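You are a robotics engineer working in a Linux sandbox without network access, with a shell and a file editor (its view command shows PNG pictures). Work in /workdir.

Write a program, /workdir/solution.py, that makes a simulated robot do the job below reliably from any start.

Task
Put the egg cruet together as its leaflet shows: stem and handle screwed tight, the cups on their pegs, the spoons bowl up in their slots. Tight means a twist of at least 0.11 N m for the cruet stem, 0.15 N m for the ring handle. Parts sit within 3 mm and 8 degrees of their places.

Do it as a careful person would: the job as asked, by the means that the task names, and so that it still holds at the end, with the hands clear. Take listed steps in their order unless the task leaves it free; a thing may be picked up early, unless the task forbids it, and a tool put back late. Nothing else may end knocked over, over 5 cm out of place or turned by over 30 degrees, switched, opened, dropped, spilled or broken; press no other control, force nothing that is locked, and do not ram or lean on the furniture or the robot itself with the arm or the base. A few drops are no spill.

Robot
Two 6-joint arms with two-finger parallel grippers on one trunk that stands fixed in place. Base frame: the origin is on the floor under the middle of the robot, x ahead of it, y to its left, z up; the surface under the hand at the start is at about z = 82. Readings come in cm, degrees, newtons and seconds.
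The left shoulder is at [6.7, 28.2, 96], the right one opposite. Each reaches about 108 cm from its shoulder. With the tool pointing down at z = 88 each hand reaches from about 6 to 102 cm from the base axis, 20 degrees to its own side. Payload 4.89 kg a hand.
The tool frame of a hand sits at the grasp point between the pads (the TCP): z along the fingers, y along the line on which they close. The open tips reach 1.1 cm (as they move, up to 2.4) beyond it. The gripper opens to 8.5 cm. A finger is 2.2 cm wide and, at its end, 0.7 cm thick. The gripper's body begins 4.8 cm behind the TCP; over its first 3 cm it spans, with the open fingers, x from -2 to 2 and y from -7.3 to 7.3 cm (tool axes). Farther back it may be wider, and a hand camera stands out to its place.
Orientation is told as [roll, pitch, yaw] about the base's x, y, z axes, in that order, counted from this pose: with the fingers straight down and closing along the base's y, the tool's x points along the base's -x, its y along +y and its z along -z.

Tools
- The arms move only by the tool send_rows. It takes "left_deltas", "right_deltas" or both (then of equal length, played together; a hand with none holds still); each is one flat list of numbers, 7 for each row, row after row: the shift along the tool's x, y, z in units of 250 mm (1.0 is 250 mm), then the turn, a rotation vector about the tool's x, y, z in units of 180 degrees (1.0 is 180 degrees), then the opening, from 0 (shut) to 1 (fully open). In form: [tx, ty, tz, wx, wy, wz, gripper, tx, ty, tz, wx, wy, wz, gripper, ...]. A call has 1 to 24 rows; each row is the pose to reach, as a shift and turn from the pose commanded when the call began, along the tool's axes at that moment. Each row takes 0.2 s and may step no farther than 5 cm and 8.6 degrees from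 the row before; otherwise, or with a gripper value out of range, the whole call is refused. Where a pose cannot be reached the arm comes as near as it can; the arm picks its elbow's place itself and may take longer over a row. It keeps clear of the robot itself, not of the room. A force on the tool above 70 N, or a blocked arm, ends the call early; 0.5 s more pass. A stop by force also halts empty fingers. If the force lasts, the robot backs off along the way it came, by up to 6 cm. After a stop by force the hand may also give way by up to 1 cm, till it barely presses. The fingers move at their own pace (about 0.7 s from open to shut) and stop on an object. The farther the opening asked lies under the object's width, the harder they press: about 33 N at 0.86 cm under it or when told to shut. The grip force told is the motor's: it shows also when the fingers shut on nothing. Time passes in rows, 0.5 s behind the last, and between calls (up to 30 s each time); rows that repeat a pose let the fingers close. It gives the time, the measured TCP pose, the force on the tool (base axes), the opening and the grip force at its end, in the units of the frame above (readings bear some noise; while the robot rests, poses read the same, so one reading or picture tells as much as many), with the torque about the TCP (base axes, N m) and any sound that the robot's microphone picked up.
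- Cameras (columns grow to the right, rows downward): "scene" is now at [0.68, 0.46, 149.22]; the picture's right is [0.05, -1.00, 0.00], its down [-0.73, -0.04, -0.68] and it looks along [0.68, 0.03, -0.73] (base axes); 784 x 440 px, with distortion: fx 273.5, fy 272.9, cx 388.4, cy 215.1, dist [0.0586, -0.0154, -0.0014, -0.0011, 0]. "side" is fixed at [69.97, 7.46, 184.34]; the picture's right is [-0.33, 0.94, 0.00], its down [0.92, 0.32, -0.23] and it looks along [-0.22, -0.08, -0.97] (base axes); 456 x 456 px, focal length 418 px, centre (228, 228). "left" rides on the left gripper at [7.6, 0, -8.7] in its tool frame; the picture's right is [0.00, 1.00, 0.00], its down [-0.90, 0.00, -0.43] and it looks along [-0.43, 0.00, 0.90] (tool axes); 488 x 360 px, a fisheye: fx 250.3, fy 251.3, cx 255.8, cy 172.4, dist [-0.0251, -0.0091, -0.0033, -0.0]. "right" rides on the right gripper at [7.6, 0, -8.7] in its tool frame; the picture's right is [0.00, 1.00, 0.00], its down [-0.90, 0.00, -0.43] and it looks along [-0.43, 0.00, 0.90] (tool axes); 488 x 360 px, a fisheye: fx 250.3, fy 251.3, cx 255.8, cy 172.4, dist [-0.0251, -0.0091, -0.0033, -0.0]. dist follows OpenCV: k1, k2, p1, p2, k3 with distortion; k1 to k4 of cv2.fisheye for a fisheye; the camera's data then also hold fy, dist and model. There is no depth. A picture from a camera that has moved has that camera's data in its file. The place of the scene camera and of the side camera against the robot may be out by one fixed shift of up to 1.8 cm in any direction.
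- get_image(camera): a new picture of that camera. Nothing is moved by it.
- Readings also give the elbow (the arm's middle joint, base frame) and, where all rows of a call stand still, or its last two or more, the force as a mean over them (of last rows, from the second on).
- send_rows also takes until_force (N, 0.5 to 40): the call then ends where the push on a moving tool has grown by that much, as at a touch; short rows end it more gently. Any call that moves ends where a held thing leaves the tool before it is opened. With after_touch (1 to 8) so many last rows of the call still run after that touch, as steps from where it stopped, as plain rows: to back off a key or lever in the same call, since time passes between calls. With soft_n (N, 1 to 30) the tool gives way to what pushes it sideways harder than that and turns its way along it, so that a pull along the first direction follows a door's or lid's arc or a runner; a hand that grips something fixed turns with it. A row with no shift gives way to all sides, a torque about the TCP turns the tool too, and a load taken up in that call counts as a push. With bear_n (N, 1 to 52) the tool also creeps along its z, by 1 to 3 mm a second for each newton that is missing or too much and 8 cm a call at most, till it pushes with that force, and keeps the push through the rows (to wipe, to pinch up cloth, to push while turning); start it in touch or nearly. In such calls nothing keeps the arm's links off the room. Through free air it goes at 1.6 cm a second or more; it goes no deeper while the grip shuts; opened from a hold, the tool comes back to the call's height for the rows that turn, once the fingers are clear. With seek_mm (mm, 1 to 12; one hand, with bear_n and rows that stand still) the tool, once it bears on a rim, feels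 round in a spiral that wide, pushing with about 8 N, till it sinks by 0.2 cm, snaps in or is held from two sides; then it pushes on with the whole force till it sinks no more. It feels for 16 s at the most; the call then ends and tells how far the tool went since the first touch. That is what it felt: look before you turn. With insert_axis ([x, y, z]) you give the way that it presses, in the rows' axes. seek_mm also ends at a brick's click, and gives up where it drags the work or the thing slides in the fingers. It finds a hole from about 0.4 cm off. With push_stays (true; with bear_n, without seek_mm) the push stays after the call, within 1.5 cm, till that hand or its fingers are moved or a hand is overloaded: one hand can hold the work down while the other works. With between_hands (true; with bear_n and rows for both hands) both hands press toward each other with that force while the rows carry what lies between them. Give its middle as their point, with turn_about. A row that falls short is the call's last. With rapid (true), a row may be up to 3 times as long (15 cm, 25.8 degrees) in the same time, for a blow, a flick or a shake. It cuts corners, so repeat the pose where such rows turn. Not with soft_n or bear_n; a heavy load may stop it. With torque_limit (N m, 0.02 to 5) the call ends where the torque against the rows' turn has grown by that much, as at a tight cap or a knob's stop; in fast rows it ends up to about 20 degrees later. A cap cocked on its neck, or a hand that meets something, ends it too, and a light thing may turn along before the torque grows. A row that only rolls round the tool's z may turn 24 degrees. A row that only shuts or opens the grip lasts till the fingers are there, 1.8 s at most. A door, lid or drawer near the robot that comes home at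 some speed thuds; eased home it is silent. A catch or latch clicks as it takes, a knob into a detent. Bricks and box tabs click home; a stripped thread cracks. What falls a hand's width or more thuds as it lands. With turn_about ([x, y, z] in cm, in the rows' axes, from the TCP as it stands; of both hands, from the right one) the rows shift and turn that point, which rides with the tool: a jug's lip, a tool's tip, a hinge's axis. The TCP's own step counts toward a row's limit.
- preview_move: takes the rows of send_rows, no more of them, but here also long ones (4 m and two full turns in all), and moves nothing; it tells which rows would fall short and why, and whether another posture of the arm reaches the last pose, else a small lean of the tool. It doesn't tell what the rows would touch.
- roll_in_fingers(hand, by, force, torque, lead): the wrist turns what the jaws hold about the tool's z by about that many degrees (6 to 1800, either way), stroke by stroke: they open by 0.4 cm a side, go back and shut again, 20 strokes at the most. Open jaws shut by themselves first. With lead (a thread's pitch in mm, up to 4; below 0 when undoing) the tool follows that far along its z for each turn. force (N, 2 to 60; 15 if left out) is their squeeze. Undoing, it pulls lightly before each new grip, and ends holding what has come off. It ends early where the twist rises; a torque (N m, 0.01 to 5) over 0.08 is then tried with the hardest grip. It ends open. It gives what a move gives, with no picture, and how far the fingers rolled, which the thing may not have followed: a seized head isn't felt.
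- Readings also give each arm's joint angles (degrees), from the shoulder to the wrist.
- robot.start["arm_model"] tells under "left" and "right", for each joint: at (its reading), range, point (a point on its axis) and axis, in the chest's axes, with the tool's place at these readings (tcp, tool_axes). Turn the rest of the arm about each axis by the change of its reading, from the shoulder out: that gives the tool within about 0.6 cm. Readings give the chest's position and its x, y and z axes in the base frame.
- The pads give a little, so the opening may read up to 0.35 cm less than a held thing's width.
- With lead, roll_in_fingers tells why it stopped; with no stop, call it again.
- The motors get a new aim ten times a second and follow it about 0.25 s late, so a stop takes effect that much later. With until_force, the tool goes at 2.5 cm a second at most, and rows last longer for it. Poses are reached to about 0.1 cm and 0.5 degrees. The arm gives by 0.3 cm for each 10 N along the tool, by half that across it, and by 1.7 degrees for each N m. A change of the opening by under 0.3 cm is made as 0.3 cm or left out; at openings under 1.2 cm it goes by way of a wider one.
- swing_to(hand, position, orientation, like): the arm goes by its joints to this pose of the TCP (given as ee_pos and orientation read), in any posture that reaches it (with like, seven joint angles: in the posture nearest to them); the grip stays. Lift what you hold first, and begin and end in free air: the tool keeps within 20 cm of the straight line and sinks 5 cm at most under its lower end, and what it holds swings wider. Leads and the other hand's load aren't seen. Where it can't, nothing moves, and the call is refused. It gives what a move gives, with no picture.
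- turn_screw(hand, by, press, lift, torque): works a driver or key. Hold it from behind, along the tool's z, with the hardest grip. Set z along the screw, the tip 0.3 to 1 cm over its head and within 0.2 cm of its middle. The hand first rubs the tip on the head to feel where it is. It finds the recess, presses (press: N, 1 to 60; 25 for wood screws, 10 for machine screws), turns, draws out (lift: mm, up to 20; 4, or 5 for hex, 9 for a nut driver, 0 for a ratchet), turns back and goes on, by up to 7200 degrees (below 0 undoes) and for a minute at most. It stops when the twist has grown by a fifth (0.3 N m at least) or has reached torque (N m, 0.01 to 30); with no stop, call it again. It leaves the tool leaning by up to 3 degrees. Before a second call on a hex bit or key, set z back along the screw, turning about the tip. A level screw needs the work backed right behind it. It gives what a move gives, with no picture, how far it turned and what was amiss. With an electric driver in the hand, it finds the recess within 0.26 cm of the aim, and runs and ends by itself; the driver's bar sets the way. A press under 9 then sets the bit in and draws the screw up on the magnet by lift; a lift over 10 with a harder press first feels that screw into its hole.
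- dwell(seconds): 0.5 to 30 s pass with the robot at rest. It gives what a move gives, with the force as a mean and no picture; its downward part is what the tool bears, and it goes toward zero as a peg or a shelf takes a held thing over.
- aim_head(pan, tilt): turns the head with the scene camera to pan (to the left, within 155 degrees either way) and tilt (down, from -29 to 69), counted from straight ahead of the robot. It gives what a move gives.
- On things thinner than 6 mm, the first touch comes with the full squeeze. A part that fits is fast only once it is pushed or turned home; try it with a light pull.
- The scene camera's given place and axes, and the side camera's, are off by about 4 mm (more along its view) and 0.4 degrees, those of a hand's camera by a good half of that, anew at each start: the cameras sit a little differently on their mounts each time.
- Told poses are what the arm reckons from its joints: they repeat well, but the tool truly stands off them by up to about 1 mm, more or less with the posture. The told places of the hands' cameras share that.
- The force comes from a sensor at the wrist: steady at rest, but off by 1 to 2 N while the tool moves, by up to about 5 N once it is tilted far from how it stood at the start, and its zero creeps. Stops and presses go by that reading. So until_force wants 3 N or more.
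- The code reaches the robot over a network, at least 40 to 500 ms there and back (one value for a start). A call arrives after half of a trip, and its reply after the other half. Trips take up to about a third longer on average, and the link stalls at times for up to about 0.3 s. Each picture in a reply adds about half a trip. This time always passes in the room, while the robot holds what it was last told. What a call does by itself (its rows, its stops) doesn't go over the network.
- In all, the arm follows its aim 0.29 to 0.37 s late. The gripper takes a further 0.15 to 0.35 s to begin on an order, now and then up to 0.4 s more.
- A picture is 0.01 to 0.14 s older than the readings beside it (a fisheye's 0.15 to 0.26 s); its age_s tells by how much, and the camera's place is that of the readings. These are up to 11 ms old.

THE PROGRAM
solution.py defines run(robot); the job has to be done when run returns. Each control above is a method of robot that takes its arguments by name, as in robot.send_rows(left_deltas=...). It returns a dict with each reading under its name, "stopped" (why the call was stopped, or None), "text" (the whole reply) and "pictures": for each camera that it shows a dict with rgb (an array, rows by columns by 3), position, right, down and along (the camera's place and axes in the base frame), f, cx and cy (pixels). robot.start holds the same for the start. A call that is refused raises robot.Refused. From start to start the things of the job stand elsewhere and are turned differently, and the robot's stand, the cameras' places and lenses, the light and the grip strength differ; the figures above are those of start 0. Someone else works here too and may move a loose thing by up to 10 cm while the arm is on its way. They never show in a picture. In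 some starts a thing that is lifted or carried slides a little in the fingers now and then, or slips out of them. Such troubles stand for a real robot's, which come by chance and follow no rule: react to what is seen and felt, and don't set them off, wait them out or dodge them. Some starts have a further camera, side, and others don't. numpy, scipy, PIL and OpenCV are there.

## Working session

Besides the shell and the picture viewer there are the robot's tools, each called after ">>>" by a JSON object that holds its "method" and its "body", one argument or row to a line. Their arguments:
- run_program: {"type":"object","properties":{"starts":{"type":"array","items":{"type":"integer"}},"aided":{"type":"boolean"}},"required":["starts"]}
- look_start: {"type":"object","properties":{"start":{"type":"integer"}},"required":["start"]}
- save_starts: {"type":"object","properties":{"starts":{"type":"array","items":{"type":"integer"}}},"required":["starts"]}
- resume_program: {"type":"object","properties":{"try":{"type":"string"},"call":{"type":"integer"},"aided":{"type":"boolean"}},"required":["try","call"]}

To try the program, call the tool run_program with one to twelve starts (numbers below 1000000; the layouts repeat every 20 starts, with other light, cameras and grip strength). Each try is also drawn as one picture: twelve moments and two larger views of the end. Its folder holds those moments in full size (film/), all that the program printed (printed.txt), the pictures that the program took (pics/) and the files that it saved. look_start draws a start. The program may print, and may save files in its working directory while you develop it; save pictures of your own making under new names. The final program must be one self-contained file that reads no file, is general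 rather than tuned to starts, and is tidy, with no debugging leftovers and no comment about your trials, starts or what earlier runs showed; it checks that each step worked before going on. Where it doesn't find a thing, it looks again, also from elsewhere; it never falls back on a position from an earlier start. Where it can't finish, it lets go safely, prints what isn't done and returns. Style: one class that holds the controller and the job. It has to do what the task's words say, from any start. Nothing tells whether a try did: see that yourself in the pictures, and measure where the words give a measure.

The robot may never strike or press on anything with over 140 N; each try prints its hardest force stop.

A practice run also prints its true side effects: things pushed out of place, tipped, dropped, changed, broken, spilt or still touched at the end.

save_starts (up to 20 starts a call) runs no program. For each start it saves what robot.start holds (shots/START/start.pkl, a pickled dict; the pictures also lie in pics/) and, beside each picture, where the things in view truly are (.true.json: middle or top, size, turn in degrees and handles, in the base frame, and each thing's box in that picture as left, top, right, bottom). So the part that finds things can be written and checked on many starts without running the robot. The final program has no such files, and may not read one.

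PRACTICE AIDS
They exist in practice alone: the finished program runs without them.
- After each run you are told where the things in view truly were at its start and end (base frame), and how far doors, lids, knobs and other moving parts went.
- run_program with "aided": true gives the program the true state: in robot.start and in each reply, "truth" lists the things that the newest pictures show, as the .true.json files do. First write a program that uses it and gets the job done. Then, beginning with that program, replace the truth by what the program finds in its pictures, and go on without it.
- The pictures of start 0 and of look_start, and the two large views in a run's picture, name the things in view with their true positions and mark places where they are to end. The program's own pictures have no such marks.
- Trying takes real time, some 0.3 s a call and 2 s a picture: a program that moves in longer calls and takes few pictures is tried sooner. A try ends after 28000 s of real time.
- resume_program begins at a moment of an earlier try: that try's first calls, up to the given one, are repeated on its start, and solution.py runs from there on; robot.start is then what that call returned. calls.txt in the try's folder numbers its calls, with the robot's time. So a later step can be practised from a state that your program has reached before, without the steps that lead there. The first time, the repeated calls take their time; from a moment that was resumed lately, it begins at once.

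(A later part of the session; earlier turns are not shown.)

```bash
cd /workdir/dev; cat p6_job.py
```

```text
    # ------------------------------------------------------------ finding the parts

    def missing(self, kind):
        return kind.count - sum(part.kind is kind for part in self.parts)

    def seated(self, *kinds):
        return [part for part in self.parts if part.seat is not None and any(part.kind is kind for kind in kinds)]

    def forget(self, part):
        self.parts = [other for other in self.parts if other is not part]
        self.lost.insert(0, at_height(middle(part.kind, part.pose), TABLE + 2))

    def spot(self, x, y, z=3.0):
        """A point given from where the base stood at first: away from the robot, to its left, over the table."""
        return place(self.bench, np.array([x, y, z], float))

    def nearer_hand(self, point):
        return "left" if place(inverse(self.bench), point)[1] > 0 else "right"

    def scan(self, spots, distance):
        """Pictures of some spots from several sides, with the area that they cover."""
        hand = self.nearer_hand(spots[0])
        views = [view for i, spot in enumerate(spots)
                 for view in self.observe(hand, spot, distance, SIDE[hand] * (-1) ** i * np.array([-55, 0, 55]))]
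        return Record(views=views, centre=np.mean(spots, 0), half=np.ptp(spots, axis=0)[:2] / 2 + 0.5 * distance)

    def detect(self, area, kind, tilt):
        """Where a part may rest at this tilt in a scanned area, as (score, pose). A place that has misled counts for less."""
        if len(area.views) < 2 or not self.missing(kind):
            return []
        base, racked = self.base["right"][0], kind is SPOON and not tilt
        known = [place(part.pose, part.kind.look.skin) for part in self.parts]
        farthest, finds = 11.5 if kind is CUP else 9.0, []
        for on_base in (False, True)[:1 + (apart(area.centre, base) < 12 and not racked)]:
            views = without(area.views, known + [self.fixtures["base"]] * (not on_base))
            maps = plan_maps(views, area.centre, area.half)
            grid = np.dstack(np.broadcast_arrays(maps.xs[None], maps.ys[:, None], base[2]))
            x, y, _ = np.moveaxis(place(inverse(self.bench), grid), -1, 0)
            maps.barred = (x > farthest + 0.3) | (np.abs(y) > 48) | ((np.linalg.norm(grid - base, axis=2) < 9) != on_base)
            heights = (BASE_HEIGHT,) if on_base else (RACK_HEIGHT,) if racked else (0.0, BOARD_HEIGHT)
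            for pose in candidates(views, maps, kind, tilt, heights, self.missing(kind) + 11):
                point = middle(kind, pose)
                if place(inverse(self.bench), point)[0] < farthest:
                    bonus = 0.08 * (not colour_weight(kind, tilt)) - 0.03 * sum(apart(point, lost) < 2 for lost in self.lost)
                    finds.append((likeness(views, kind, pose) + bonus, pose))
        return finds

    def likeliest(self, area, kind):
        """The best find in an area, as a list of one or none."""
        finds = []
        for tilt in kind.tilts:
            finds = ranked(finds + self.detect(area, kind, tilt))[:1]
            if finds and finds[0][0] > SURE + 0.07:
                break
        return finds

    def taken(self, point):
        return any(apart(point, middle(part.kind, part.pose)) < 1.8 for part in self.parts)

    def note(self, kind, finds, enough):
        """Takes the best finds for the missing parts, as far as they score enough. Tells whether there was one."""
        count = len(self.parts)
        for score, pose in ranked(finds):
            if score >= enough and self.missing(kind) and not self.taken(middle(kind, pose)):
                self.parts.append(Record(kind=kind, pose=pose, seat=None, tight=False))
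        return len(self.parts) > count

    def examine(self, kind, doubts, enough):
        """Takes a close look at these places, one by one, while a part of this kind is missing. Returns the weak finds."""
        seen, weak = [], []
        for point in doubts:
            if self.missing(kind) and len(seen) < 4 and not self.taken(point) and all(apart(point, other) > 5 for other in seen):
                seen.append(point)
                area = self.scan([point], CLOSE)
                while self.note(kind, finds := self.likeliest(area, kind), SURE):
                    pass
                weak += finds
        self.note(kind, weak, enough)
        return weak

    def survey(self, spots, distance, kinds, enough):
        """Looks over some spots. Forgets loose parts that are gone from there and notes the missing ones that it finds.

        What lies, or is doubtful from afar, gets a close look. Returns the weak finds of the last kind.
        """
        area, weak = self.scan(spots, distance), []
        for part in list(self.parts):
            if part.seat is None and len(area.views) > 1 and min(apart(part.pose[0], spot) for spot in spots) < 7:
                if likeness(area.views, part.kind, refine(area.views, part.kind, part.pose, 0.4, (1.0, 0.3))[0]) < 0.22:
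                    self.forget(part)
        for kind in kinds:
            finds = self.detect(area, kind, 0)
            self.note(kind, finds, SURE)
            if kind is SPOON:
                self.note_rack()
            finds = [(score + 0.1, pose) for score, pose in finds if score > 0.36]
            finds += [find for tilt in kind.tilts[1:] for find in self.detect(area, kind, tilt) if find[0] > 0.28]
            weak = self.examine(kind, [middle(kind, pose) for _, pose in ranked(finds)], enough)
        return weak

    def note_rack(self):
        """Squares up the spoons that hang in their rack, and notes the rack round them."""
        spoons = [part for part in self.parts if part.kind is SPOON and part.seat is None and standing(part.pose)]
        if len(spoons) > 1:
            first, *_, last = sorted((at_height(part.pose[0], TABLE + RACK_HEIGHT) for part in spoons), key=lambda p: p[1])
            for part in spoons:
                part.pose = at_height(part.pose[0], first[2]), turn(Z, bearing(last - first))
            if not self.seated(SPOON):
                self.fixtures["rack"] = rack_round(first, last)

    def take_stock(self):
        """Looks over the board and the tray on the two sides of the base."""
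        self.survey([self.spot(-1, 21), self.spot(-1, 33)], 30, (PLATE, STEM, SPOON, COLLAR, HANDLE), FAINT)
        self.note_rack()
        self.survey([self.spot(-1, -21), self.spot(-1, -33)], 30, [CUP], FAINT)

    def hunt(self, kind):
        """Looks for a part where one was last seen, then all over the work place; in the end a weak find has to do."""
        count, weak, self.sought = self.missing(kind), [], len(self.lost)
        areas = [[point] for point in self.lost[:2]]
        for x in (2, -18):
            for side in ((-1, 1) if kind is CUP else (1, -1)):
                areas += [[self.spot(x, side * y) for y in ys] for ys in ((20, 36), (4,))]
        for spots in areas:
            weak += self.survey(spots, 27, [kind], FAIR)
            if self.missing(kind) < count:
                return
        if not self.note(kind, ranked(weak)[:1], FAINT):
            raise Setback(f"a {kind.name} is not to be found")

    def inspect(self):
        """Measures the cruet anew, as it may have slid or turned, and forgets the parts that are not on their seats."""
        base = self.base[self.busy]
        hand = min(HANDS, key=lambda hand: apart(base[0], SHOULDER[hand]) - 4 * (hand == self.busy))
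        base, seated = self.base[hand], self.seated(*STEPS)
        bodies = [Record(**{**vars(part.kind.look.bodies[0]), "at": place(inverse(base), part.pose[0])})
                  for part in self.seated(STEM, CUP, PLATE)]
        views = self.observe(hand, base[0] + (5 if self.seated(PLATE) else 0) * Z, 26, [-75, 0, 75])
        pose = locate_base(views, shape(BASE.bodies + bodies), base)
        if not pose:
            raise Setback("the cruet is not to be seen")
        change = compose(pose, inverse(base))
        self.base = {hand: compose(change, self.base[hand]) for hand in HANDS}
        self.fixtures["base"] = place(pose, BASE.skin)
        top = max(part.kind.seat for part in seated) if seated else None
        for part in seated:
            part.pose = compose(change, part.pose)
            if part.kind is PLATE and not self.seated(SPOON):
                self.skew = plate_skew(views, pose)
                part.pose = compose(pose, (PLATE.seat * Z, turn(Z, 30 + self.skew)))
            if part.kind.count > 1 or (part.kind.seat == top and not part.tight):
                if not (shown(views, part) or shown(self.scan([middle(part.kind, part.pose)], CLOSE).views, part)):
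                    self.forget(part)

    # ------------------------------------------------------------ planning

    def strain(self, room, hand, pose, width, back, lift, bound=np.inf):
        """What speaks against working at a pose that is left backward or upward; infinite from the bound on."""
        arm = posture(hand, pose)
        cost = ((angle_between(pose[1][:, 2], -Z) / 20) ** 2 + (arm.roll / 130) ** 4 + max(0.0, 4 - arm.spare)
                + 0.015 * apart(pose[0], SHOULDER[hand]) + 0.2 * (hand != self.busy))
        cost += 3 * sum(hand == other and apart(pose[0], point) < 2 and np.allclose(pose[1], axes, atol=0.35)
                        for other, (point, axes) in self.tried)
        gap = 1.2 if abs(arm.roll) < 170 and posture(hand, raised(pose, max(lift, 4))).spare > -2.2 else 0.0
        for near in (pose, backed(pose, back / 2), backed(pose, back), raised(pose, lift / 2), raised(pose, lift)):
            if cost + 3 * (1.2 - gap) >= bound or gap < 0.25:
                return np.inf
            gap = min(gap, self.clearance(room, hand, near, width))
        return cost + 3 * (1.2 - gap) if gap >= 0.25 else np.inf

    def plan(self, part, targets, steepest):
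        """The easiest way to take a part and bring it to one of these targets (hand, seat, pose), or None."""
        kind, room = part.kind, self.room(part)
        best, bound, puts = None, 30.0, {}
        for grasp in grasps(kind, part.pose, steepest):
            width, back = grasp.pinch.opening, stand_off(kind, grasp.hold)
            pick = compose(part.pose, grasp.hold)
            picks = {hand: grasp.cost + self.strain(room, hand, pick, width, back, self.lift(part), bound) for hand in HANDS}
            for hand, seat, target in targets:
                if picks[hand] < bound:
                    put = compose(target, grasp.hold)
                    key = hand, width, *np.round(put[0], 1), *np.round(put[1].ravel(), 2)
                    if key not in puts:
                        lift = HOVER + (0 if seat is None else kind.entry)
                        above = lowest_tip(put, grasp.pinch.width) > TABLE + (0.05 if standing(target) else -0.3)
                        puts[key] = self.strain(room, hand, put, width, back, lift, bound) if above else np.inf
                    if picks[hand] + puts[key] < bound:
                        bound = picks[hand] + puts[key]
                        best = Record(hand=hand, part=part, grasp=grasp, seat=seat, target=target, cost=bound)
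        return best

    def lift(self, part):
        """How far a part has to be lifted to be free."""
        sunk = part.seat is not None or (part.kind.pegged and standing(part.pose))
        return HOVER + (max(part.kind.entry, 1.2) if sunk else 0)

    def seats(self, kind, only=None):
        """The free places on the cruet for this kind of part, or only this one, as targets."""
        free = set(range(kind.count)).difference(part.seat for part in self.seated(kind))
        targets = []
        for hand, base in self.base.items():
            for seat in free if only is None else [only]:
                out = heading(60 * seat + (30 + self.skew) * (kind is SPOON))
                point = kind.seat * Z + out * (PEG_CIRCLE if kind is CUP else SLOT_CIRCLE if kind is SPOON else 0)
                spins = [bearing(out) - 90] if kind is SPOON else range(30, 390, 60 if kind is PLATE else 15)
                targets += [(hand, seat, compose(base, (point, turn(Z, spin)))) for spin in spins]
        return targets

    def free_spot(self, part):
        """A place on the bare table in front of the base."""
        room = self.room(part)
        return max((self.spot(-20, y, 0) for y in (0, -8, 8, -16, 16)),
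                   key=lambda spot: min(room.query(spot)[0], 10.0) - 0.01 * abs(spot[1]))

    def stands(self, part):
        """Targets on the bare table, upright."""
        spot = self.free_spot(part)
        return [(hand, None, resting(part.kind, spot, turn(Z, yaw))) for hand in HANDS for yaw in range(0, 360, 15)]

    def beds(self, part, onward):
        """Targets on the bare table, lying so that the part is easily brought on to these others from there."""
        spot, pose = self.free_spot(part), part.pose
        found = []
        for yaw in range(0, 360, 30):
            part.pose = resting(part.kind, spot, tipped(yaw, part.kind.tilts[1]))
            plan = self.plan(part, onward, 65)
            if plan:
                found.append((plan.cost, part.pose))
        part.pose = pose
        least = min((cost for cost, _ in found), default=0)
        return [(hand, None, bed) for cost, bed in found if cost < least + 1.5 for hand in HANDS]

    def choose(self, part):
        """A plan that brings a loose part to its seat or a stage nearer to it, or None."""
        kind, seats = part.kind, self.seats(part.kind)
        onward = seats if kind is SPOON else self.stands(part)
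        if standing(part.pose):
            plan = self.plan(part, seats, 32)
        else:
            plan = self.plan(part, onward, 65)
        if (not plan or plan.cost > 17) and apart(middle(kind, part.pose), self.free_spot(part)) > 3:
            if not standing(part.pose):
                plan = self.plan(part, self.beds(part, onward), 50) or plan
            elif kind is not SPOON:
                plan = plan or self.plan(part, onward, 50)
        return plan

    def make_way(self, spoon, bound):
        """A plan that passes a seated spoon on to a farther slot, to free one for this spoon, or None.

        Both moves have to cost less than the bound.
        """
        best = None
        for other in self.seated(SPOON):
            plan = self.plan(other, self.seats(SPOON), 32)
            if plan:
                pose, other.pose = other.pose, plan.target
                follow = self.plan(spoon, self.seats(SPOON, other.seat), 32 if standing(spoon.pose) else 65)
                other.pose = pose
                if follow and max(plan.cost, follow.cost) < bound:
                    best, bound = plan, max(plan.cost, follow.cost)
        return best

    def make_room(self, part):
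        """A plan that takes the nearest seated cup off the base, where a fallen part lies hemmed in."""
        cups = sorted(self.seated(CUP), key=lambda cup: apart(cup.pose[0], middle(part.kind, part.pose)))
        return next(filter(None, (self.plan(cup, self.stands(cup), 32) for cup in cups[:2])), None)
< truncated lines 269-304 >
...the shift), or None."""
        room, skin, centre = self.room(part), place(part.pose, part.kind.look.skin), middle(part.kind, part.pose)
        best, bound = None, np.inf
        for way in map(heading, range(0, 360, 15)):
            gaps = [room.query(skin + way * length)[0].min() for length in np.linspace(0, RAKE, 10)]
            if min(gaps[1:]) < min(gaps[0] - 0.05, 0.3):
                continue
            freedom = 2 * min(room.query(centre + RAKE * way + 6 * Z)[0], 8.0) + 2 * min(gaps[-1], 2.0)
            hook = centre + way * (((skin - centre) @ way).min() - 1.4)
            for hand in HANDS:
                for yaw in bearing(self.bench[1][:, 0]) + np.array([0, -25, 25, -50, 50]):
                    if part.kind is HANDLE:
                        hook = place(part.pose, HANDLE.look.bodies[1].at) - 0.3 * heading(yaw)
                    axes = pointing(yaw, 30 if part.kind is HANDLE else 18)
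                    start = at_height(hook, skin[:, 2].min() + 0.2) - axes @ [1.1, 0, tip_reach(0)], axes
                    cost = max(self.strain(room, hand, (start[0] + way * length, axes), 0.0, 4, 0, bound + freedom)
                               for length in (0, RAKE / 2, RAKE)) - freedom
                    if cost < bound:
                        best, bound = (hand, start, RAKE * way), cost
        return best

    def rake(self, part):
        """Draws a part that cannot be gripped where it lies into the open, with the tips of the shut fingers."""
        kind = part.kind
        part.pose = self.confirm(self.scan([middle(kind, part.pose)], CLOSE).views, part, 0.5)
        stroke = None if kind.pegged and standing(part.pose) else self.plan_rake(part)
        if stroke:
            hand, start, way = stroke
            self.travel(hand, backed(start, 4), 0.1)
            self.move(hand, start, step=0.4, until_force=4)
            self.move(hand, (self.aim[hand][0] + way, start[1]), step=0.4, until_force=7)
            self.move(hand, backed(self.aim[hand], 4), step=1.5)
        self.forget(part)
        if not stroke:
            raise Setback(f"no way to take the {kind.name}")
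        self.examine(kind, [middle(kind, part.pose) + way], FAINT)

    def carry(self, plan):
        """Takes a part, sets it down as planned and looks whether it stays there."""
        hand, part = plan.hand, plan.part
        self.tried.append((hand, compose(part.pose, plan.grasp.hold)))
        self.take(plan)
        smooth = self.lower(plan)
        self.grip(hand, plan.grasp.pinch.opening)
        self.held, self.tried = None, []
        part.pose, part.seat = plan.target, plan.seat
        self.move(hand, backed(self.aim[hand], stand_off(part.kind, plan.hold)), step=2.5)
        if part.seat is None:
            self.confirm([self.look(hand)], part, 0.3)
        elif part.kind is PLATE or not smooth or not shown([self.look(hand)], part):
            self.inspect()

    def approach(self, hand, part, grasp):
        """Measures a part from two sides and puts the open fingers round it."""
        kind, opening = part.kind, grasp.pinch.opening
        pose = compose(part.pose, grasp.hold)
        yaw, back = lean_and_yaw(hand, pose)[1], stand_off(kind, grasp.hold)
        aside = yaw - np.copysign(70, yaw - lean_and_yaw(hand, self.aim[hand])[1])
        views = self.observe(hand, place(part.pose, Z * grasp.pinch.height), CLOSE, [aside])
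        self.travel(hand, backed(pose, back), opening)
        part.pose = self.confirm(views + [self.look(hand)], part, 0.5)
        pose = compose(part.pose, hold_of(kind, part.pose, grasp))
        if self.move(hand, backed(pose, back - 0.8), pose, step=0.5, until_force=5):
            if np.linalg.norm(self.pose(hand)[0] - pose[0]) > 0.4:
                self.move(hand, backed(pose, back))
                self.forget(part)
                raise Setback(f"the fingers met something at the {kind.name}")

    def take(self, plan):
        """Grips a part and lifts it free. The plan's hold is then the tool's pose in the part's frame."""
        hand, part, pinch = plan.hand, plan.part, plan.grasp.pinch
        self.approach(hand, part, plan.grasp)
        width = self.grip(hand, 0.0)
        if abs(width - pinch.width) > 0.35:
            self.grip(hand, pinch.opening)
            self.move(hand, backed(self.aim[hand], stand_off(part.kind, plan.grasp.hold)), step=2.5)
            self.forget(part)
            raise Setback(f"the fingers missed the {part.kind.name}")
        point, axes = compose(inverse(part.pose), self.pose(hand))
        plan.hold = point + axes[:, 1] * ((Z * pinch.height - point) @ axes[:, 1]), axes
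        self.held, lift, part.seat = plan, self.lift(part), None
        self.move(hand, raised(self.aim[hand], lift), step=1.5)
        if self.width(hand) < width - 0.3:
            self.grip(hand, 0.0)
            self.check_hold(self.look(hand), plan)
            self.move(hand, raised(compose(part.pose, plan.hold), lift), step=1.5)

    def check_hold(self, view, plan):
        """Corrects the hold by the hand's picture: the part may have slid down or swivelled between the pads."""
        kind, pinch, tool = plan.part.kind, plan.grasp.pinch, self.pose(plan.hand)
        if not self.holds(plan):
            raise Setback(f"the {kind.name} has left the fingers")
        point, axes = compose(tool, inverse(plan.hold))
        play = [(tool[1][:, 1], 4), (np.cross(tool[1][:, 1], Z), 8)] if kind is SPOON else [(tool[1][:, 1], 2)]
        found = []
        for slid in np.arange(0.0, 2.1 if self.width(plan.hand) > pinch.width - 0.4 else 5.1, 0.5):
            swivels = [swing(axis, angle, axes[:, 2] * pinch.height + slid * Z) for axis, angle in play]
            found.append(fit([view], kind.look, (point - slid * Z, axes), [shift(Z, 0.25), *swivels]))
        pose, score = max(found, key=lambda candidate: candidate[1])
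        if score < found[0][1] + 0.08:
            pose = found[0][0]
        slid = point[2] - pose[0][2]
        if kind is SPOON or slid > 0.3:
            plan.hold = compose(inverse(pose if kind is SPOON else (point - slid * Z, axes)), tool)

    def holds(self, plan):
        return self.width(plan.hand) > 0.2

    def slot_seen(self, view, target, aside):
        """A spoon's target as this view shows the plate, shifted across the slot toward the camera."""
        point, axes = target
        out = axes[:, 1]
        plate = point - SLOT_CIRCLE * out + (PLATE.seat - SPOON.seat) * Z, turn(Z, bearing(out))
        seen, score = fit([view], PLATE.look, plate, [shift(X, 0.3), shift(Y, 0.3), swing(Z, 2)])
        if score > 0.25:
            point = at_height(place(seen, SLOT_CIRCLE * X), point[2])
        return point + out * aside * np.sign((view.position - point) @ out), axes

    def lower(self, plan):
        """Brings the held part down onto its target. Where it stands on a rim, it feels round or tries beside it.

        Tells whether all went so smoothly that the base cannot have been shifted.
        """
        hand, kind = plan.hand, plan.part.kind
        entry = 0.0 if plan.seat is None else kind.entry
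        slotted, hold, felt = kind is SPOON and entry > 0, plan.hold, False
        self.travel(hand, raised(compose(plan.target, plan.hold), entry + HOVER), held=plan.part, hold=plan.hold)
        heights = np.r_[np.arange(entry + 0.3, entry - 0.45, -0.16), np.arange(entry - 0.5, 0.5, -0.55),
                        np.arange(min(0.5, entry - 0.5), -0.5 if entry else -1.2, -0.16)]
        for aside in SLOT_TRIES if slotted else (0.0, 0.0):
            view = self.look(hand)
            self.check_hold(view, plan)
            point, axes = compose(self.slot_seen(view, plan.target, aside) if slotted else plan.target, plan.hold)
            within = 0.05 if slotted or kind is PLATE else 0.09
            over = self.steer(hand, (point + (entry + 0.45) * Z, axes), inverse(plan.hold)[0], within if entry else np.inf)
            point = at_height(over, point[2])
            self.play(hand, [self.eased(hand, (point + height * Z, axes)) for height in heights], until_force=4)
            home = point[2] + (min(0.6, entry / 2) if entry else np.inf)
            if self.pose(hand)[0][2] > home and not slotted:
                self.play(hand, [self.aim[hand]] * 2, bear_n=8, seek_mm=4, insert_axis=(-axes[2]).tolist())
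                felt = True
            if self.pose(hand)[0][2] <= home:
                return not felt and np.linalg.norm(plan.hold[0] - hold[0]) < 1.0
            self.move(hand, (point + (entry + 1.5) * Z, axes))
        raise Setback(f"the {kind.name} does not go onto its seat")

    def twist(self, hand, count):
        return np.mean([self.call("dwell", seconds=0.5)[f"{hand}_ft_torque"][2] for _ in range(count)])

    def screw(self, part):
        """Turns a seated part in half turns till it is snug, then in small steps till it has its twist.

        The hand presses down meanwhile, so that the loose base stays put, and centres itself anew after each stroke.
        """
        kind, pinch, room = part.kind, part.kind.pinches[0], self.room(part)
        hold = hold_of(kind, part.pose, Record(pinch=pinch, spin=0, lean=0))
        point, back = compose(part.pose, hold)[0], stand_off(kind, hold)
        hand = min(HANDS, key=lambda hand: self.strain(
            room, hand, (point, pointing(posture(hand, (point, DOWN)).pan)), pinch.opening, back, 0))
        point = at_height(self.base[hand][0], point[2])
        last = posture(hand, (point, DOWN)).pan - 90
        yaw = last + (110 + wrap(bearing(part.pose[1][:, 0]) - last - 110, 180) if kind.period else 180)
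        wide = 1.3 + 2 * np.abs(kind.look.skin[:, 0]).max()
        self.travel(hand, (point + back * Z, pointing(yaw)), wide)
        if self.move(hand, (point, pointing(yaw)), step=0.5, until_force=5):
            raise Setback(f"the fingers met something at the {kind.name}")
        zero, snug = self.twist(hand, 4), 0
        for _ in range(18):
            if abs(self.grip(hand, 0.0) - pinch.width) > 0.45:
                break
            first = self.pose(hand)[0]
            while yaw > last + (-50 if snug else 3) and not part.tight:
                here = self.aim[hand][0]
                if snug:
                    self.play(hand, [(here, pointing(yaw - 3.0))], bear_n=12)
                    twist = self.reading(hand, "ft_torque")[2] - zero
                    part.tight = twist > kind.twist - 0.04 and self.twist(hand, 3) - zero > kind.twist - 0.02
                    snug -= twist < 0.06
                else:
                    steps = np.linspace(yaw, last, int(np.ceil((yaw - last) / 7.6)) + 1)[1:25]
                    snug = 8 * self.play(hand, [(here, pointing(step)) for step in steps], bear_n=8, torque_limit=0.1)
                yaw = lean_and_yaw(hand, self.aim[hand])[1]
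                part.pose = part.pose[0], turn(Z, yaw)
            point = at_height((first + self.pose(hand)[0]) / 2, point[2])
            self.grip(hand, wide)
            if part.tight:
                part.pose = raised(part.pose, -0.35)
                self.move(hand, raised(self.aim[hand], back), step=2.5)
                return
            self.play(hand, [(point, pointing(yaw + step)) for step in np.r_[0:181:22.5, 180]])
            yaw += 180
        raise Setback(f"the {kind.name} does not come tight")

    # ------------------------------------------------------------ the job

    def undone(self):
        """The kinds of parts that are not yet as the leaflet shows, in its order."""
        askew = abs(self.skew) > 3 and not self.seated(COLLAR)
        return [kind for kind in STEPS if (kind is PLATE and askew)
                or sum(part.tight or not kind.twist for part in self.seated(kind)) < kind.count]

    def advance(self, kind):
        if len(self.seated(kind)) < kind.count:
            self.fetch(kind)
            if not self.undone():
                self.inspect()
        elif kind is PLATE:
            plan = self.plan(self.seated(PLATE)[0], self.seats(PLATE, 0), 32)
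            if not plan:
                raise Setback("no way to set the plate straight")
            self.carry(plan)
        else:
            self.screw(self.seated(kind)[0])
            self.inspect()

    def set_aside(self, plan):
        """Lowers the held part to the bare table: as it stood or lay before, a spoon nearly flat."""
        part, pinch, room = plan.part, plan.grasp.pinch, self.room(plan.part)
        tips = (60, -60) if part.kind is SPOON and standing(part.pose) else (0,)
        spot = self.free_spot(part)
        targets = [resting(part.kind, spot, turn(Z, yaw) @ part.pose[1] @ turn(plan.hold[1][:, 1], tip))
                   for yaw in range(0, 360, 30) for tip in tips]
        plan.seat = None
        plan.target = min(targets, key=lambda target: self.strain(room, plan.hand, compose(target, plan.hold), pinch.opening, 4, 2))
        self.lower(plan)

    def recover(self):
        """Frees the hand after a setback, and looks the cruet over if the hand was at work on it."""
        hand, plan = self.busy, self.held
        at_cruet = apart(self.aim[hand][0], self.base[hand][0]) < 11
        if plan:
            if self.holds(plan):
                self.set_aside(plan)
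            part, self.held = plan.part, None
            part.pose = compose(self.pose(hand), inverse(plan.hold))
            if plan.seat is not None and apart(part.pose[0], plan.target[0]) < 1.0:
                part.pose, part.seat = plan.target, plan.seat
            else:
                self.forget(part)
        if self.opening[hand] == 0.0:
            self.grip(hand, self.width(hand) + 1.5)
        self.move(hand, backed(self.aim[hand], 5.0), step=1.0, until_force=10)
        if at_cruet:
            self.inspect()

    def assemble(self):
        """Works through the leaflet, going on after setbacks as long as there is hope."""
        setbacks, troubled, stocked = 0, False, False
        for _ in range(90):
            try:
                if len(self.base) < len(HANDS):
                    self.find_base()
                elif troubled:
                    self.recover()
                elif setbacks >= 12 or not self.undone():
                    self.park(self.busy)
                    break
                elif not stocked:
                    stocked = True
                    self.take_stock()
                else:
                    self.advance(self.undone()[0])
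                troubled = False
            except Setback as setback:
                print("Setback:", setback)
                setbacks, troubled = setbacks + 1, not troubled or self.held is not None
                if setbacks > 15:
                    break
        left = ", ".join(kind.name for kind in self.undone())
        print(f"Not done: {left}." if left else "The cruet is put together.")


def run(robot):
    Cruet(robot).assemble()
```

```bash
cd /workdir/dev; sed -n 265,306p p6_job.py; cat p5_arm.py
```

```text
    def make_room(self, part):
        """A plan that takes the nearest seated cup off the base, where a fallen part lies hemmed in."""
        cups = sorted(self.seated(CUP), key=lambda cup: apart(cup.pose[0], middle(part.kind, part.pose)))
        return next(filter(None, (self.plan(cup, self.stands(cup), 32) for cup in cups[:2])), None)

    def fetch(self, kind):
        """Brings one more part of this kind to its seat, or a stage nearer to it. What has fallen on the base goes first."""
        loose = sorted((part for part in self.parts if part.kind is kind and part.seat is None),
                       key=lambda part: (standing(part.pose) == (kind is SPOON), abs(part.pose[0][1] - self.bench[0][1])))
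        if not loose or (self.missing(kind) and len(self.lost) > self.sought):
            return self.hunt(kind)
        fallen = [part for part in loose if apart(middle(kind, part.pose), self.base["right"][0]) < 10]
        loose = fallen or loose
        plan = next(filter(None, map(self.choose, loose)), None)
        if kind is SPOON and not plan:
            plan = self.make_way(loose[0], np.inf)
        elif kind is SPOON and plan.seat is not None and plan.cost > 13:
            plan = self.make_way(plan.part, plan.cost - 3) or plan
        elif not plan and fallen and kind is CUP:
            plan = self.make_room(fallen[0])
        return self.carry(plan) if plan else self.rake(loose[0])

    # ------------------------------------------------------------ handling the parts

    def confirm(self, views, part, reach):
        """The pose at which these views show a part; a loose one is forgotten if they do not show it."""
        kind = part.kind
        point, axes = refine(views, kind, part.pose, reach)[0] if views else part.pose
        if not views or likeness(views, kind, (point, axes)) < 0.25 or likeness(views[-1:], kind, (point, axes)) < 0.15:
            if part.seat is None:
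                self.forget(part)
            raise Setback(f"the {kind.name} is not where it was")
        if kind is SPOON and standing(part.pose):
            return at_height(point, part.pose[0][2]), part.pose[1]
        floors = (BASE_HEIGHT,) if apart(point, self.base["right"][0]) < 9 else (0.0, BOARD_HEIGHT)
        gap = min(TABLE + np.array(floors) - place((point, axes), kind.look.skin)[:, 2].min(), key=abs)
        return point + Z * gap * (abs(gap) < 0.45), axes

    def plan_rake(self, part):
        """The best stroke that draws a part into the open: (hand, the tool's pose at its start, the shift), or None."""
        room, skin, centre = self.room(part), place(part.pose, part.kind.look.skin), middle(part.kind, part.pose)
        best, bound = None, np.inf


class Setback(Exception):
    """A step did not go as planned; the job can go on after a new look."""


class Cruet:
    def __init__(self, robot):
        self.robot = robot
        self.state = dict(robot.start)
        self.opening = dict.fromkeys(HANDS, FULL_WIDTH)
        self.aim = {hand: self.pose(hand) for hand in HANDS}
        self.told, self.mount, self.base = {}, {}, {}
        self.busy = None
        self.bench = None
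        self.fixtures = {}
        self.parts = []
        self.held = None
        self.lost, self.sought = [], 0
        self.skew = 0.0
        self.tried = []

    # ------------------------------------------------------------ moving

    def call(self, control, **arguments):
        try:
            reply = getattr(self.robot, control)(**arguments)
        except self.robot.Refused as refusal:
            raise Setback(f"{control} was refused: {refusal}") from refusal
        self.state.update(reply)
        return reply

    def reading(self, hand, name):
        return np.array(self.state[f"{hand}_{name}"], float)

    def width(self, hand):
        return float(self.reading(hand, "gripper_width"))

    def pose(self, hand):
        turned = Rotation.from_euler("xyz", self.reading(hand, "orientation"), degrees=True)
        return self.reading(hand, "ee_pos"), turned.as_matrix() @ DOWN

    def eased(self, hand, pose):
        """The pose, leaned toward the shoulder about the finger tips or their load's foot where the arm is nearly stretched."""
        point = place(pose, inverse(self.held.hold)[0] if self.held else 2 * Z)
        lean = turn(np.cross(Z, SHOULDER[hand] - point), np.clip(2.0 * (1.0 - posture(hand, pose).spare), 0, 8))
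        return point + lean @ (pose[0] - point), lean @ pose[1]

    def play(self, hand, poses, **options):
        """Sends poses as rows and keeps track of the pose commanded. Tells whether one of the given stops ended them."""
        point, axes = self.aim[hand]
        rows = [[*((p - point) @ axes / 25), *(Rotation.from_matrix(axes.T @ a).as_rotvec() / np.pi),
                 self.opening[hand] / FULL_WIDTH] for p, a in poses]
        stopped = self.call("send_rows", **{hand + "_deltas": np.ravel(rows).tolist()}, **options)["stopped"]
        aim, reached = poses[-1], self.pose(hand)
        if "bear_n" in options or "on the row's line" in (stopped or ""):
            way = axes[:, 2] if "bear_n" in options else unit(aim[0] - [(point,), *poses][-2][0])
            aim = aim[0] + way * ((reached[0] - aim[0]) @ way), aim[1]
        astray = np.linalg.norm(reached[0] - aim[0]) > 0.8 or not np.allclose(reached[1], aim[1], atol=0.06)
        self.aim[hand] = reached if astray or (stopped and "on the row's line" not in stopped) else aim
        if stopped and (not options or "left the tool" in stopped):
            raise Setback(stopped)
        return bool(stopped)

    def move(self, hand, *goals, step=4.5, swivel=7.5, **options):
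        """Goes straight from goal to goal. Tells whether one of the given stops ended the move."""
        poses = [self.aim[hand]]
        for goal in (self.eased(hand, goal) for goal in goals):
            poses += between(hand, poses[-1], goal, step, swivel) + [goal] * (not options)
        return any(self.play(hand, poses[first:first + 24], **options) for first in range(1, len(poses), 24))

    def steer(self, hand, goal, tip, within):
        """Brings a point that rides with the tool right over its place. Returns where the TCP was sent for that.

        The joints stick, so each correction is a hop.
        """
        point, axes = goal
        hop = 0.8 * Z + 0.4 * heading(posture(hand, goal).pan + 90)
        self.move(hand, goal, step=1.0)
        for _ in range(3):
            error = flat(place(goal, tip) - place(self.pose(hand), tip))
            if np.linalg.norm(error) < within:
                break
            point = point + 0.8 * error
            self.play(hand, [self.eased(hand, (point + off, axes)) for off in (hop, hop, 0.4 * Z, 0, 0)])
        return point

    def grip(self, hand, width):
        self.opening[hand] = width
        self.play(hand, [self.aim[hand]])
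        return self.width(hand)

    def room(self, without=None):
        """All that stands in the way, as points."""
        clouds = [place(part.pose, part.kind.look.skin) for part in self.parts if part is not without]
        return cKDTree(np.vstack([self.fence(), *self.fixtures.values(), *clouds]))

    def fence(self):
        """The bounds of the work place: the bench is taken behind the parts and beyond the board."""
        if self.bench is None:
            return np.zeros((1, 3))
        known = np.vstack([np.zeros((1, 3))] + [place(compose(inverse(self.bench), part.pose), part.kind.look.skin)
                                                for part in self.parts])
        wall = []
        for y in np.arange(-60.0, 60.0):
            x = max(9.5, known[np.abs(known[:, 1] - y) < 7, 0].max(initial=0) + 0.6)
            wall += [(x + (0.5 * z if z > 9 else 0), y, z) for z in range(30)]
        return place(self.bench, np.array(wall + [(x, y, 5) for x in range(-16, 10) for y in range(45, 60)]))

    def clearance(self, room, hand, pose, width, load=None):
        """How near the hand, its wrist and its load (points in the tool's frame) come to anything.

        The end of the arm's reach, and what the load would meet after a slide in the fingers, count as fairly near.
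        """
        arm = posture(hand, pose)
        if not (-3.3 < arm.spare < 64 and -58 < arm.pan * SIDE[hand] < 80 and arm.joints[1, 0] > 14
                and 23 < arm.bend < 157 and abs(arm.roll) < 174.5):
            return -1.0
        near = room.data[room.query_ball_point(backed(pose, 8)[0], 14)]
        gaps = [gripper_gap(place(inverse(pose), near), width), room.query(arm.joints)[0].min() - 7.0,
                arm.joints[:, 2].min() - 8.0 - TABLE, place(pose, CAMERA)[2] - 4.0 - TABLE, 2.0 + 0.5 * arm.spare]
        if load is not None:
            held, slid = (min(room.query(points, distance_upper_bound=3.0)[0].min(), points[:, 2].min() - TABLE - 0.9)
                          for points in (place(pose, load), place(raised(pose, -HOVER), load)))
            gaps += [held, 1.1 + 0.6 * max(slid, 0.0)]
        return min(gaps)

    def ways(self, hand, start, goal):
        """Ways between two poses, as their corners: straight, over things, round the cruet or round the front of it all."""
        yield [start, goal]
        for out, into in ((0, 0), (7, 0), (0, 7), (7, 7)):
            ends = backed(start, out), backed(goal, into)
            low, high = sorted(point[2] for point, _ in ends)
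            for height in (*np.arange(low + 4, high - 2, 6), *(high + np.array([0, 2.5, 5, 8, 12, 17, 23]))):
                tops = [(at_height(point, max(point[2], height)), axes) for point, axes in ends]
                yield [start, ends[0], *tops, ends[1], goal]
                if self.bench is not None:
                    cruet, across = at_height(self.base["right"][0], height), unit(np.cross(Z, goal[0] - start[0]))
                    passing = min(between(hand, *tops, 1.5, 8.0), key=lambda pose: apart(pose[0], cruet))[1]
                    for side in (-7, 7):
                        yield [start, ends[0], tops[0], (cruet + side * across, passing), tops[1], ends[1], goal]
                    ahead = self.bench[1][:, 0]
                    front = [(point - ahead * max((point - self.bench[0]) @ ahead + 19, 0), axes) for point, axes in tops]
                    yield [start, ends[0], tops[0], *front, tops[1], ends[1], goal]

    def route(self, hand, goal, room, width, load=None):
        """The corners of a short and clear way to a goal, or None."""
        start = self.aim[hand]
        least = min(1.0, *(self.clearance(room, hand, pose, width, load) - 0.1 for pose in (start, goal)))
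        best, best_cost, gaps = None, np.inf, {}
        for way in self.ways(hand, start, goal):
            legs = [(a, b) for a, b in zip(way, way[1:])
                    if np.linalg.norm(a[0] - b[0]) > 0.2 or not np.allclose(a[1], b[1], atol=0.01)] or [(start, goal)]
            cost = sum(np.linalg.norm(a[0] - b[0]) + 3 for a, b in legs)
            for pose in (pose for a, b in legs for pose in between(hand, a, b, 1.5, 8.0)):
                if cost >= best_cost:
                    break
                key = np.round(np.r_[pose[0], 30 * pose[1].ravel()], 1).tobytes()
                if key not in gaps:
                    gaps[key] = self.clearance(room, hand, pose, width, load)
                gap = gaps[key]
                cost += 12 * max(0.0, 2.0 - gap) + 150 * max(0.0, least - gap) if gap >= min(least, 0.25) else np.inf
            if cost < best_cost:
                best, best_cost = [b for a, b in legs], cost
        return best

    def travel(self, hand, goal, opening=None, held=None, hold=None):
        """Goes to a goal by a clear way, with the fingers going to this opening or with a part in this hold."""
        if self.busy != hand:
            other = HANDS[1 - HANDS.index(hand)]
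            self.busy = other
            self.park(other)
            self.busy = hand
        width = max(self.width(hand), opening or 0.0)
        load = place(inverse(hold), held.kind.look.skin[::3]) if held else None
        way = self.route(hand, goal, self.room(held), width, load)
        if way is None:
            raise Setback(f"no clear way for the {hand} hand")
        self.opening[hand] = opening or self.opening[hand]
        for corners, within in ((way, 0.4), ([goal], 1.0)):
            self.move(hand, *corners)
            self.aim[hand] = halfway(self.aim[hand], self.pose(hand))  # a stop leaves the commanded pose a little unsure
            if np.linalg.norm(self.pose(hand)[0] - self.eased(hand, goal)[0]) < within:
                return
        raise Setback(f"the {hand} hand fell short")

    def park(self, hand):
        self.travel(hand, (SHOULDER[hand] + [36, 18 * SIDE[hand], 16], pointing(0)))

    # ------------------------------------------------------------ looking

    def look(self, hand):
        """A picture of a hand's camera, at the camera's true place, with the gripper left out."""
        view = make_view(self.call("get_image", camera=hand)["pictures"][hand])
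        point, axes = self.pose(hand)
        told = self.told.setdefault(hand, compose(inverse((point, axes)), (view.position, view.axes)))
        tool = point, view.axes @ told[1].T
        if hand not in self.mount or self.mount[hand].share < 0.7:
            self.calibrate(hand, moved(view, *told))
        mount = self.mount[hand]
        view = moved(view, *compose(tool, (mount.position, mount.axes)))
        return masked(view, open_area(mount, self.width(hand)))

    def calibrate(self, hand, view):
        if self.width(hand) > FULL_WIDTH - 0.1:
            mount, mount.share = calibrate_mount(view)
            if hand not in self.mount or mount.share > self.mount[hand].share:
                self.mount[hand] = mount

    def observe(self, hand, spot, distance, yaws, opening=FULL_WIDTH):
        """Pictures of a spot from about this far, from those of these sides that the hand can get to."""
        room, views = self.room(), []
        for yaw in yaws:
            for lean, extra in ((0, 0), (0, 4), (12, 0), (12, 4), (0, 8), (25, 4), (12, 9), (25, 10), (35, 8)):
                axes = pointing(yaw, lean)
                pose = spot - axes @ (CAMERA + (distance + extra) * GAZE), axes
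                if posture(hand, pose).spare > 1.5 and self.clearance(room, hand, pose, opening) > 2.0:
                    self.travel(hand, pose, opening)
                    views.append(self.look(hand))
                    break
        return views

    def find_base(self):
        """Finds the base with the head's camera, then measures it with each hand."""
        pan, tilt = self.state["head pan, tilt"]
        for aside in (0, 20, -20, 45, -45):
            if aside:
                self.call("aim_head", pan=pan + aside, tilt=tilt)
            scene = make_view(self.call("get_image", camera="scene")["pictures"]["scene"])
            maps = plan_maps([scene], (68, 0), (42, 65), 0.3)
            found = [fit([scene], BASE_DISC, pose, [shift(X, 0.6), shift(Y, 0.6)], (1.0, 0.3))
                     for pose in search(maps, BASE_DISC, [(TABLE + BASE_HEIGHT, np.eye(3))], 3, 6)]
            (point, _), score = max(found, key=lambda candidate: candidate[1])
            if score > 0.3 and all(self.measure_base(hand, point) for hand in ("right", "left")):
                return
        raise Setback("the base is not to be seen")

    def measure_base(self, hand, near):
        self.observe(hand, at_height(near - 22 * X, TABLE), 30, [0])
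        pose = locate_base(self.observe(hand, near, 26, [-60, 0, 60]), BASE, (near, np.eye(3)))
        if pose:
            self.base[hand] = pose
            self.fixtures["base"] = place(pose, BASE.skin)
            self.bench = at_height(pose[0], TABLE), turn(Z, wrap(bearing(pose[1][:, 0]) - 30, 60))
        return bool(pose)
```

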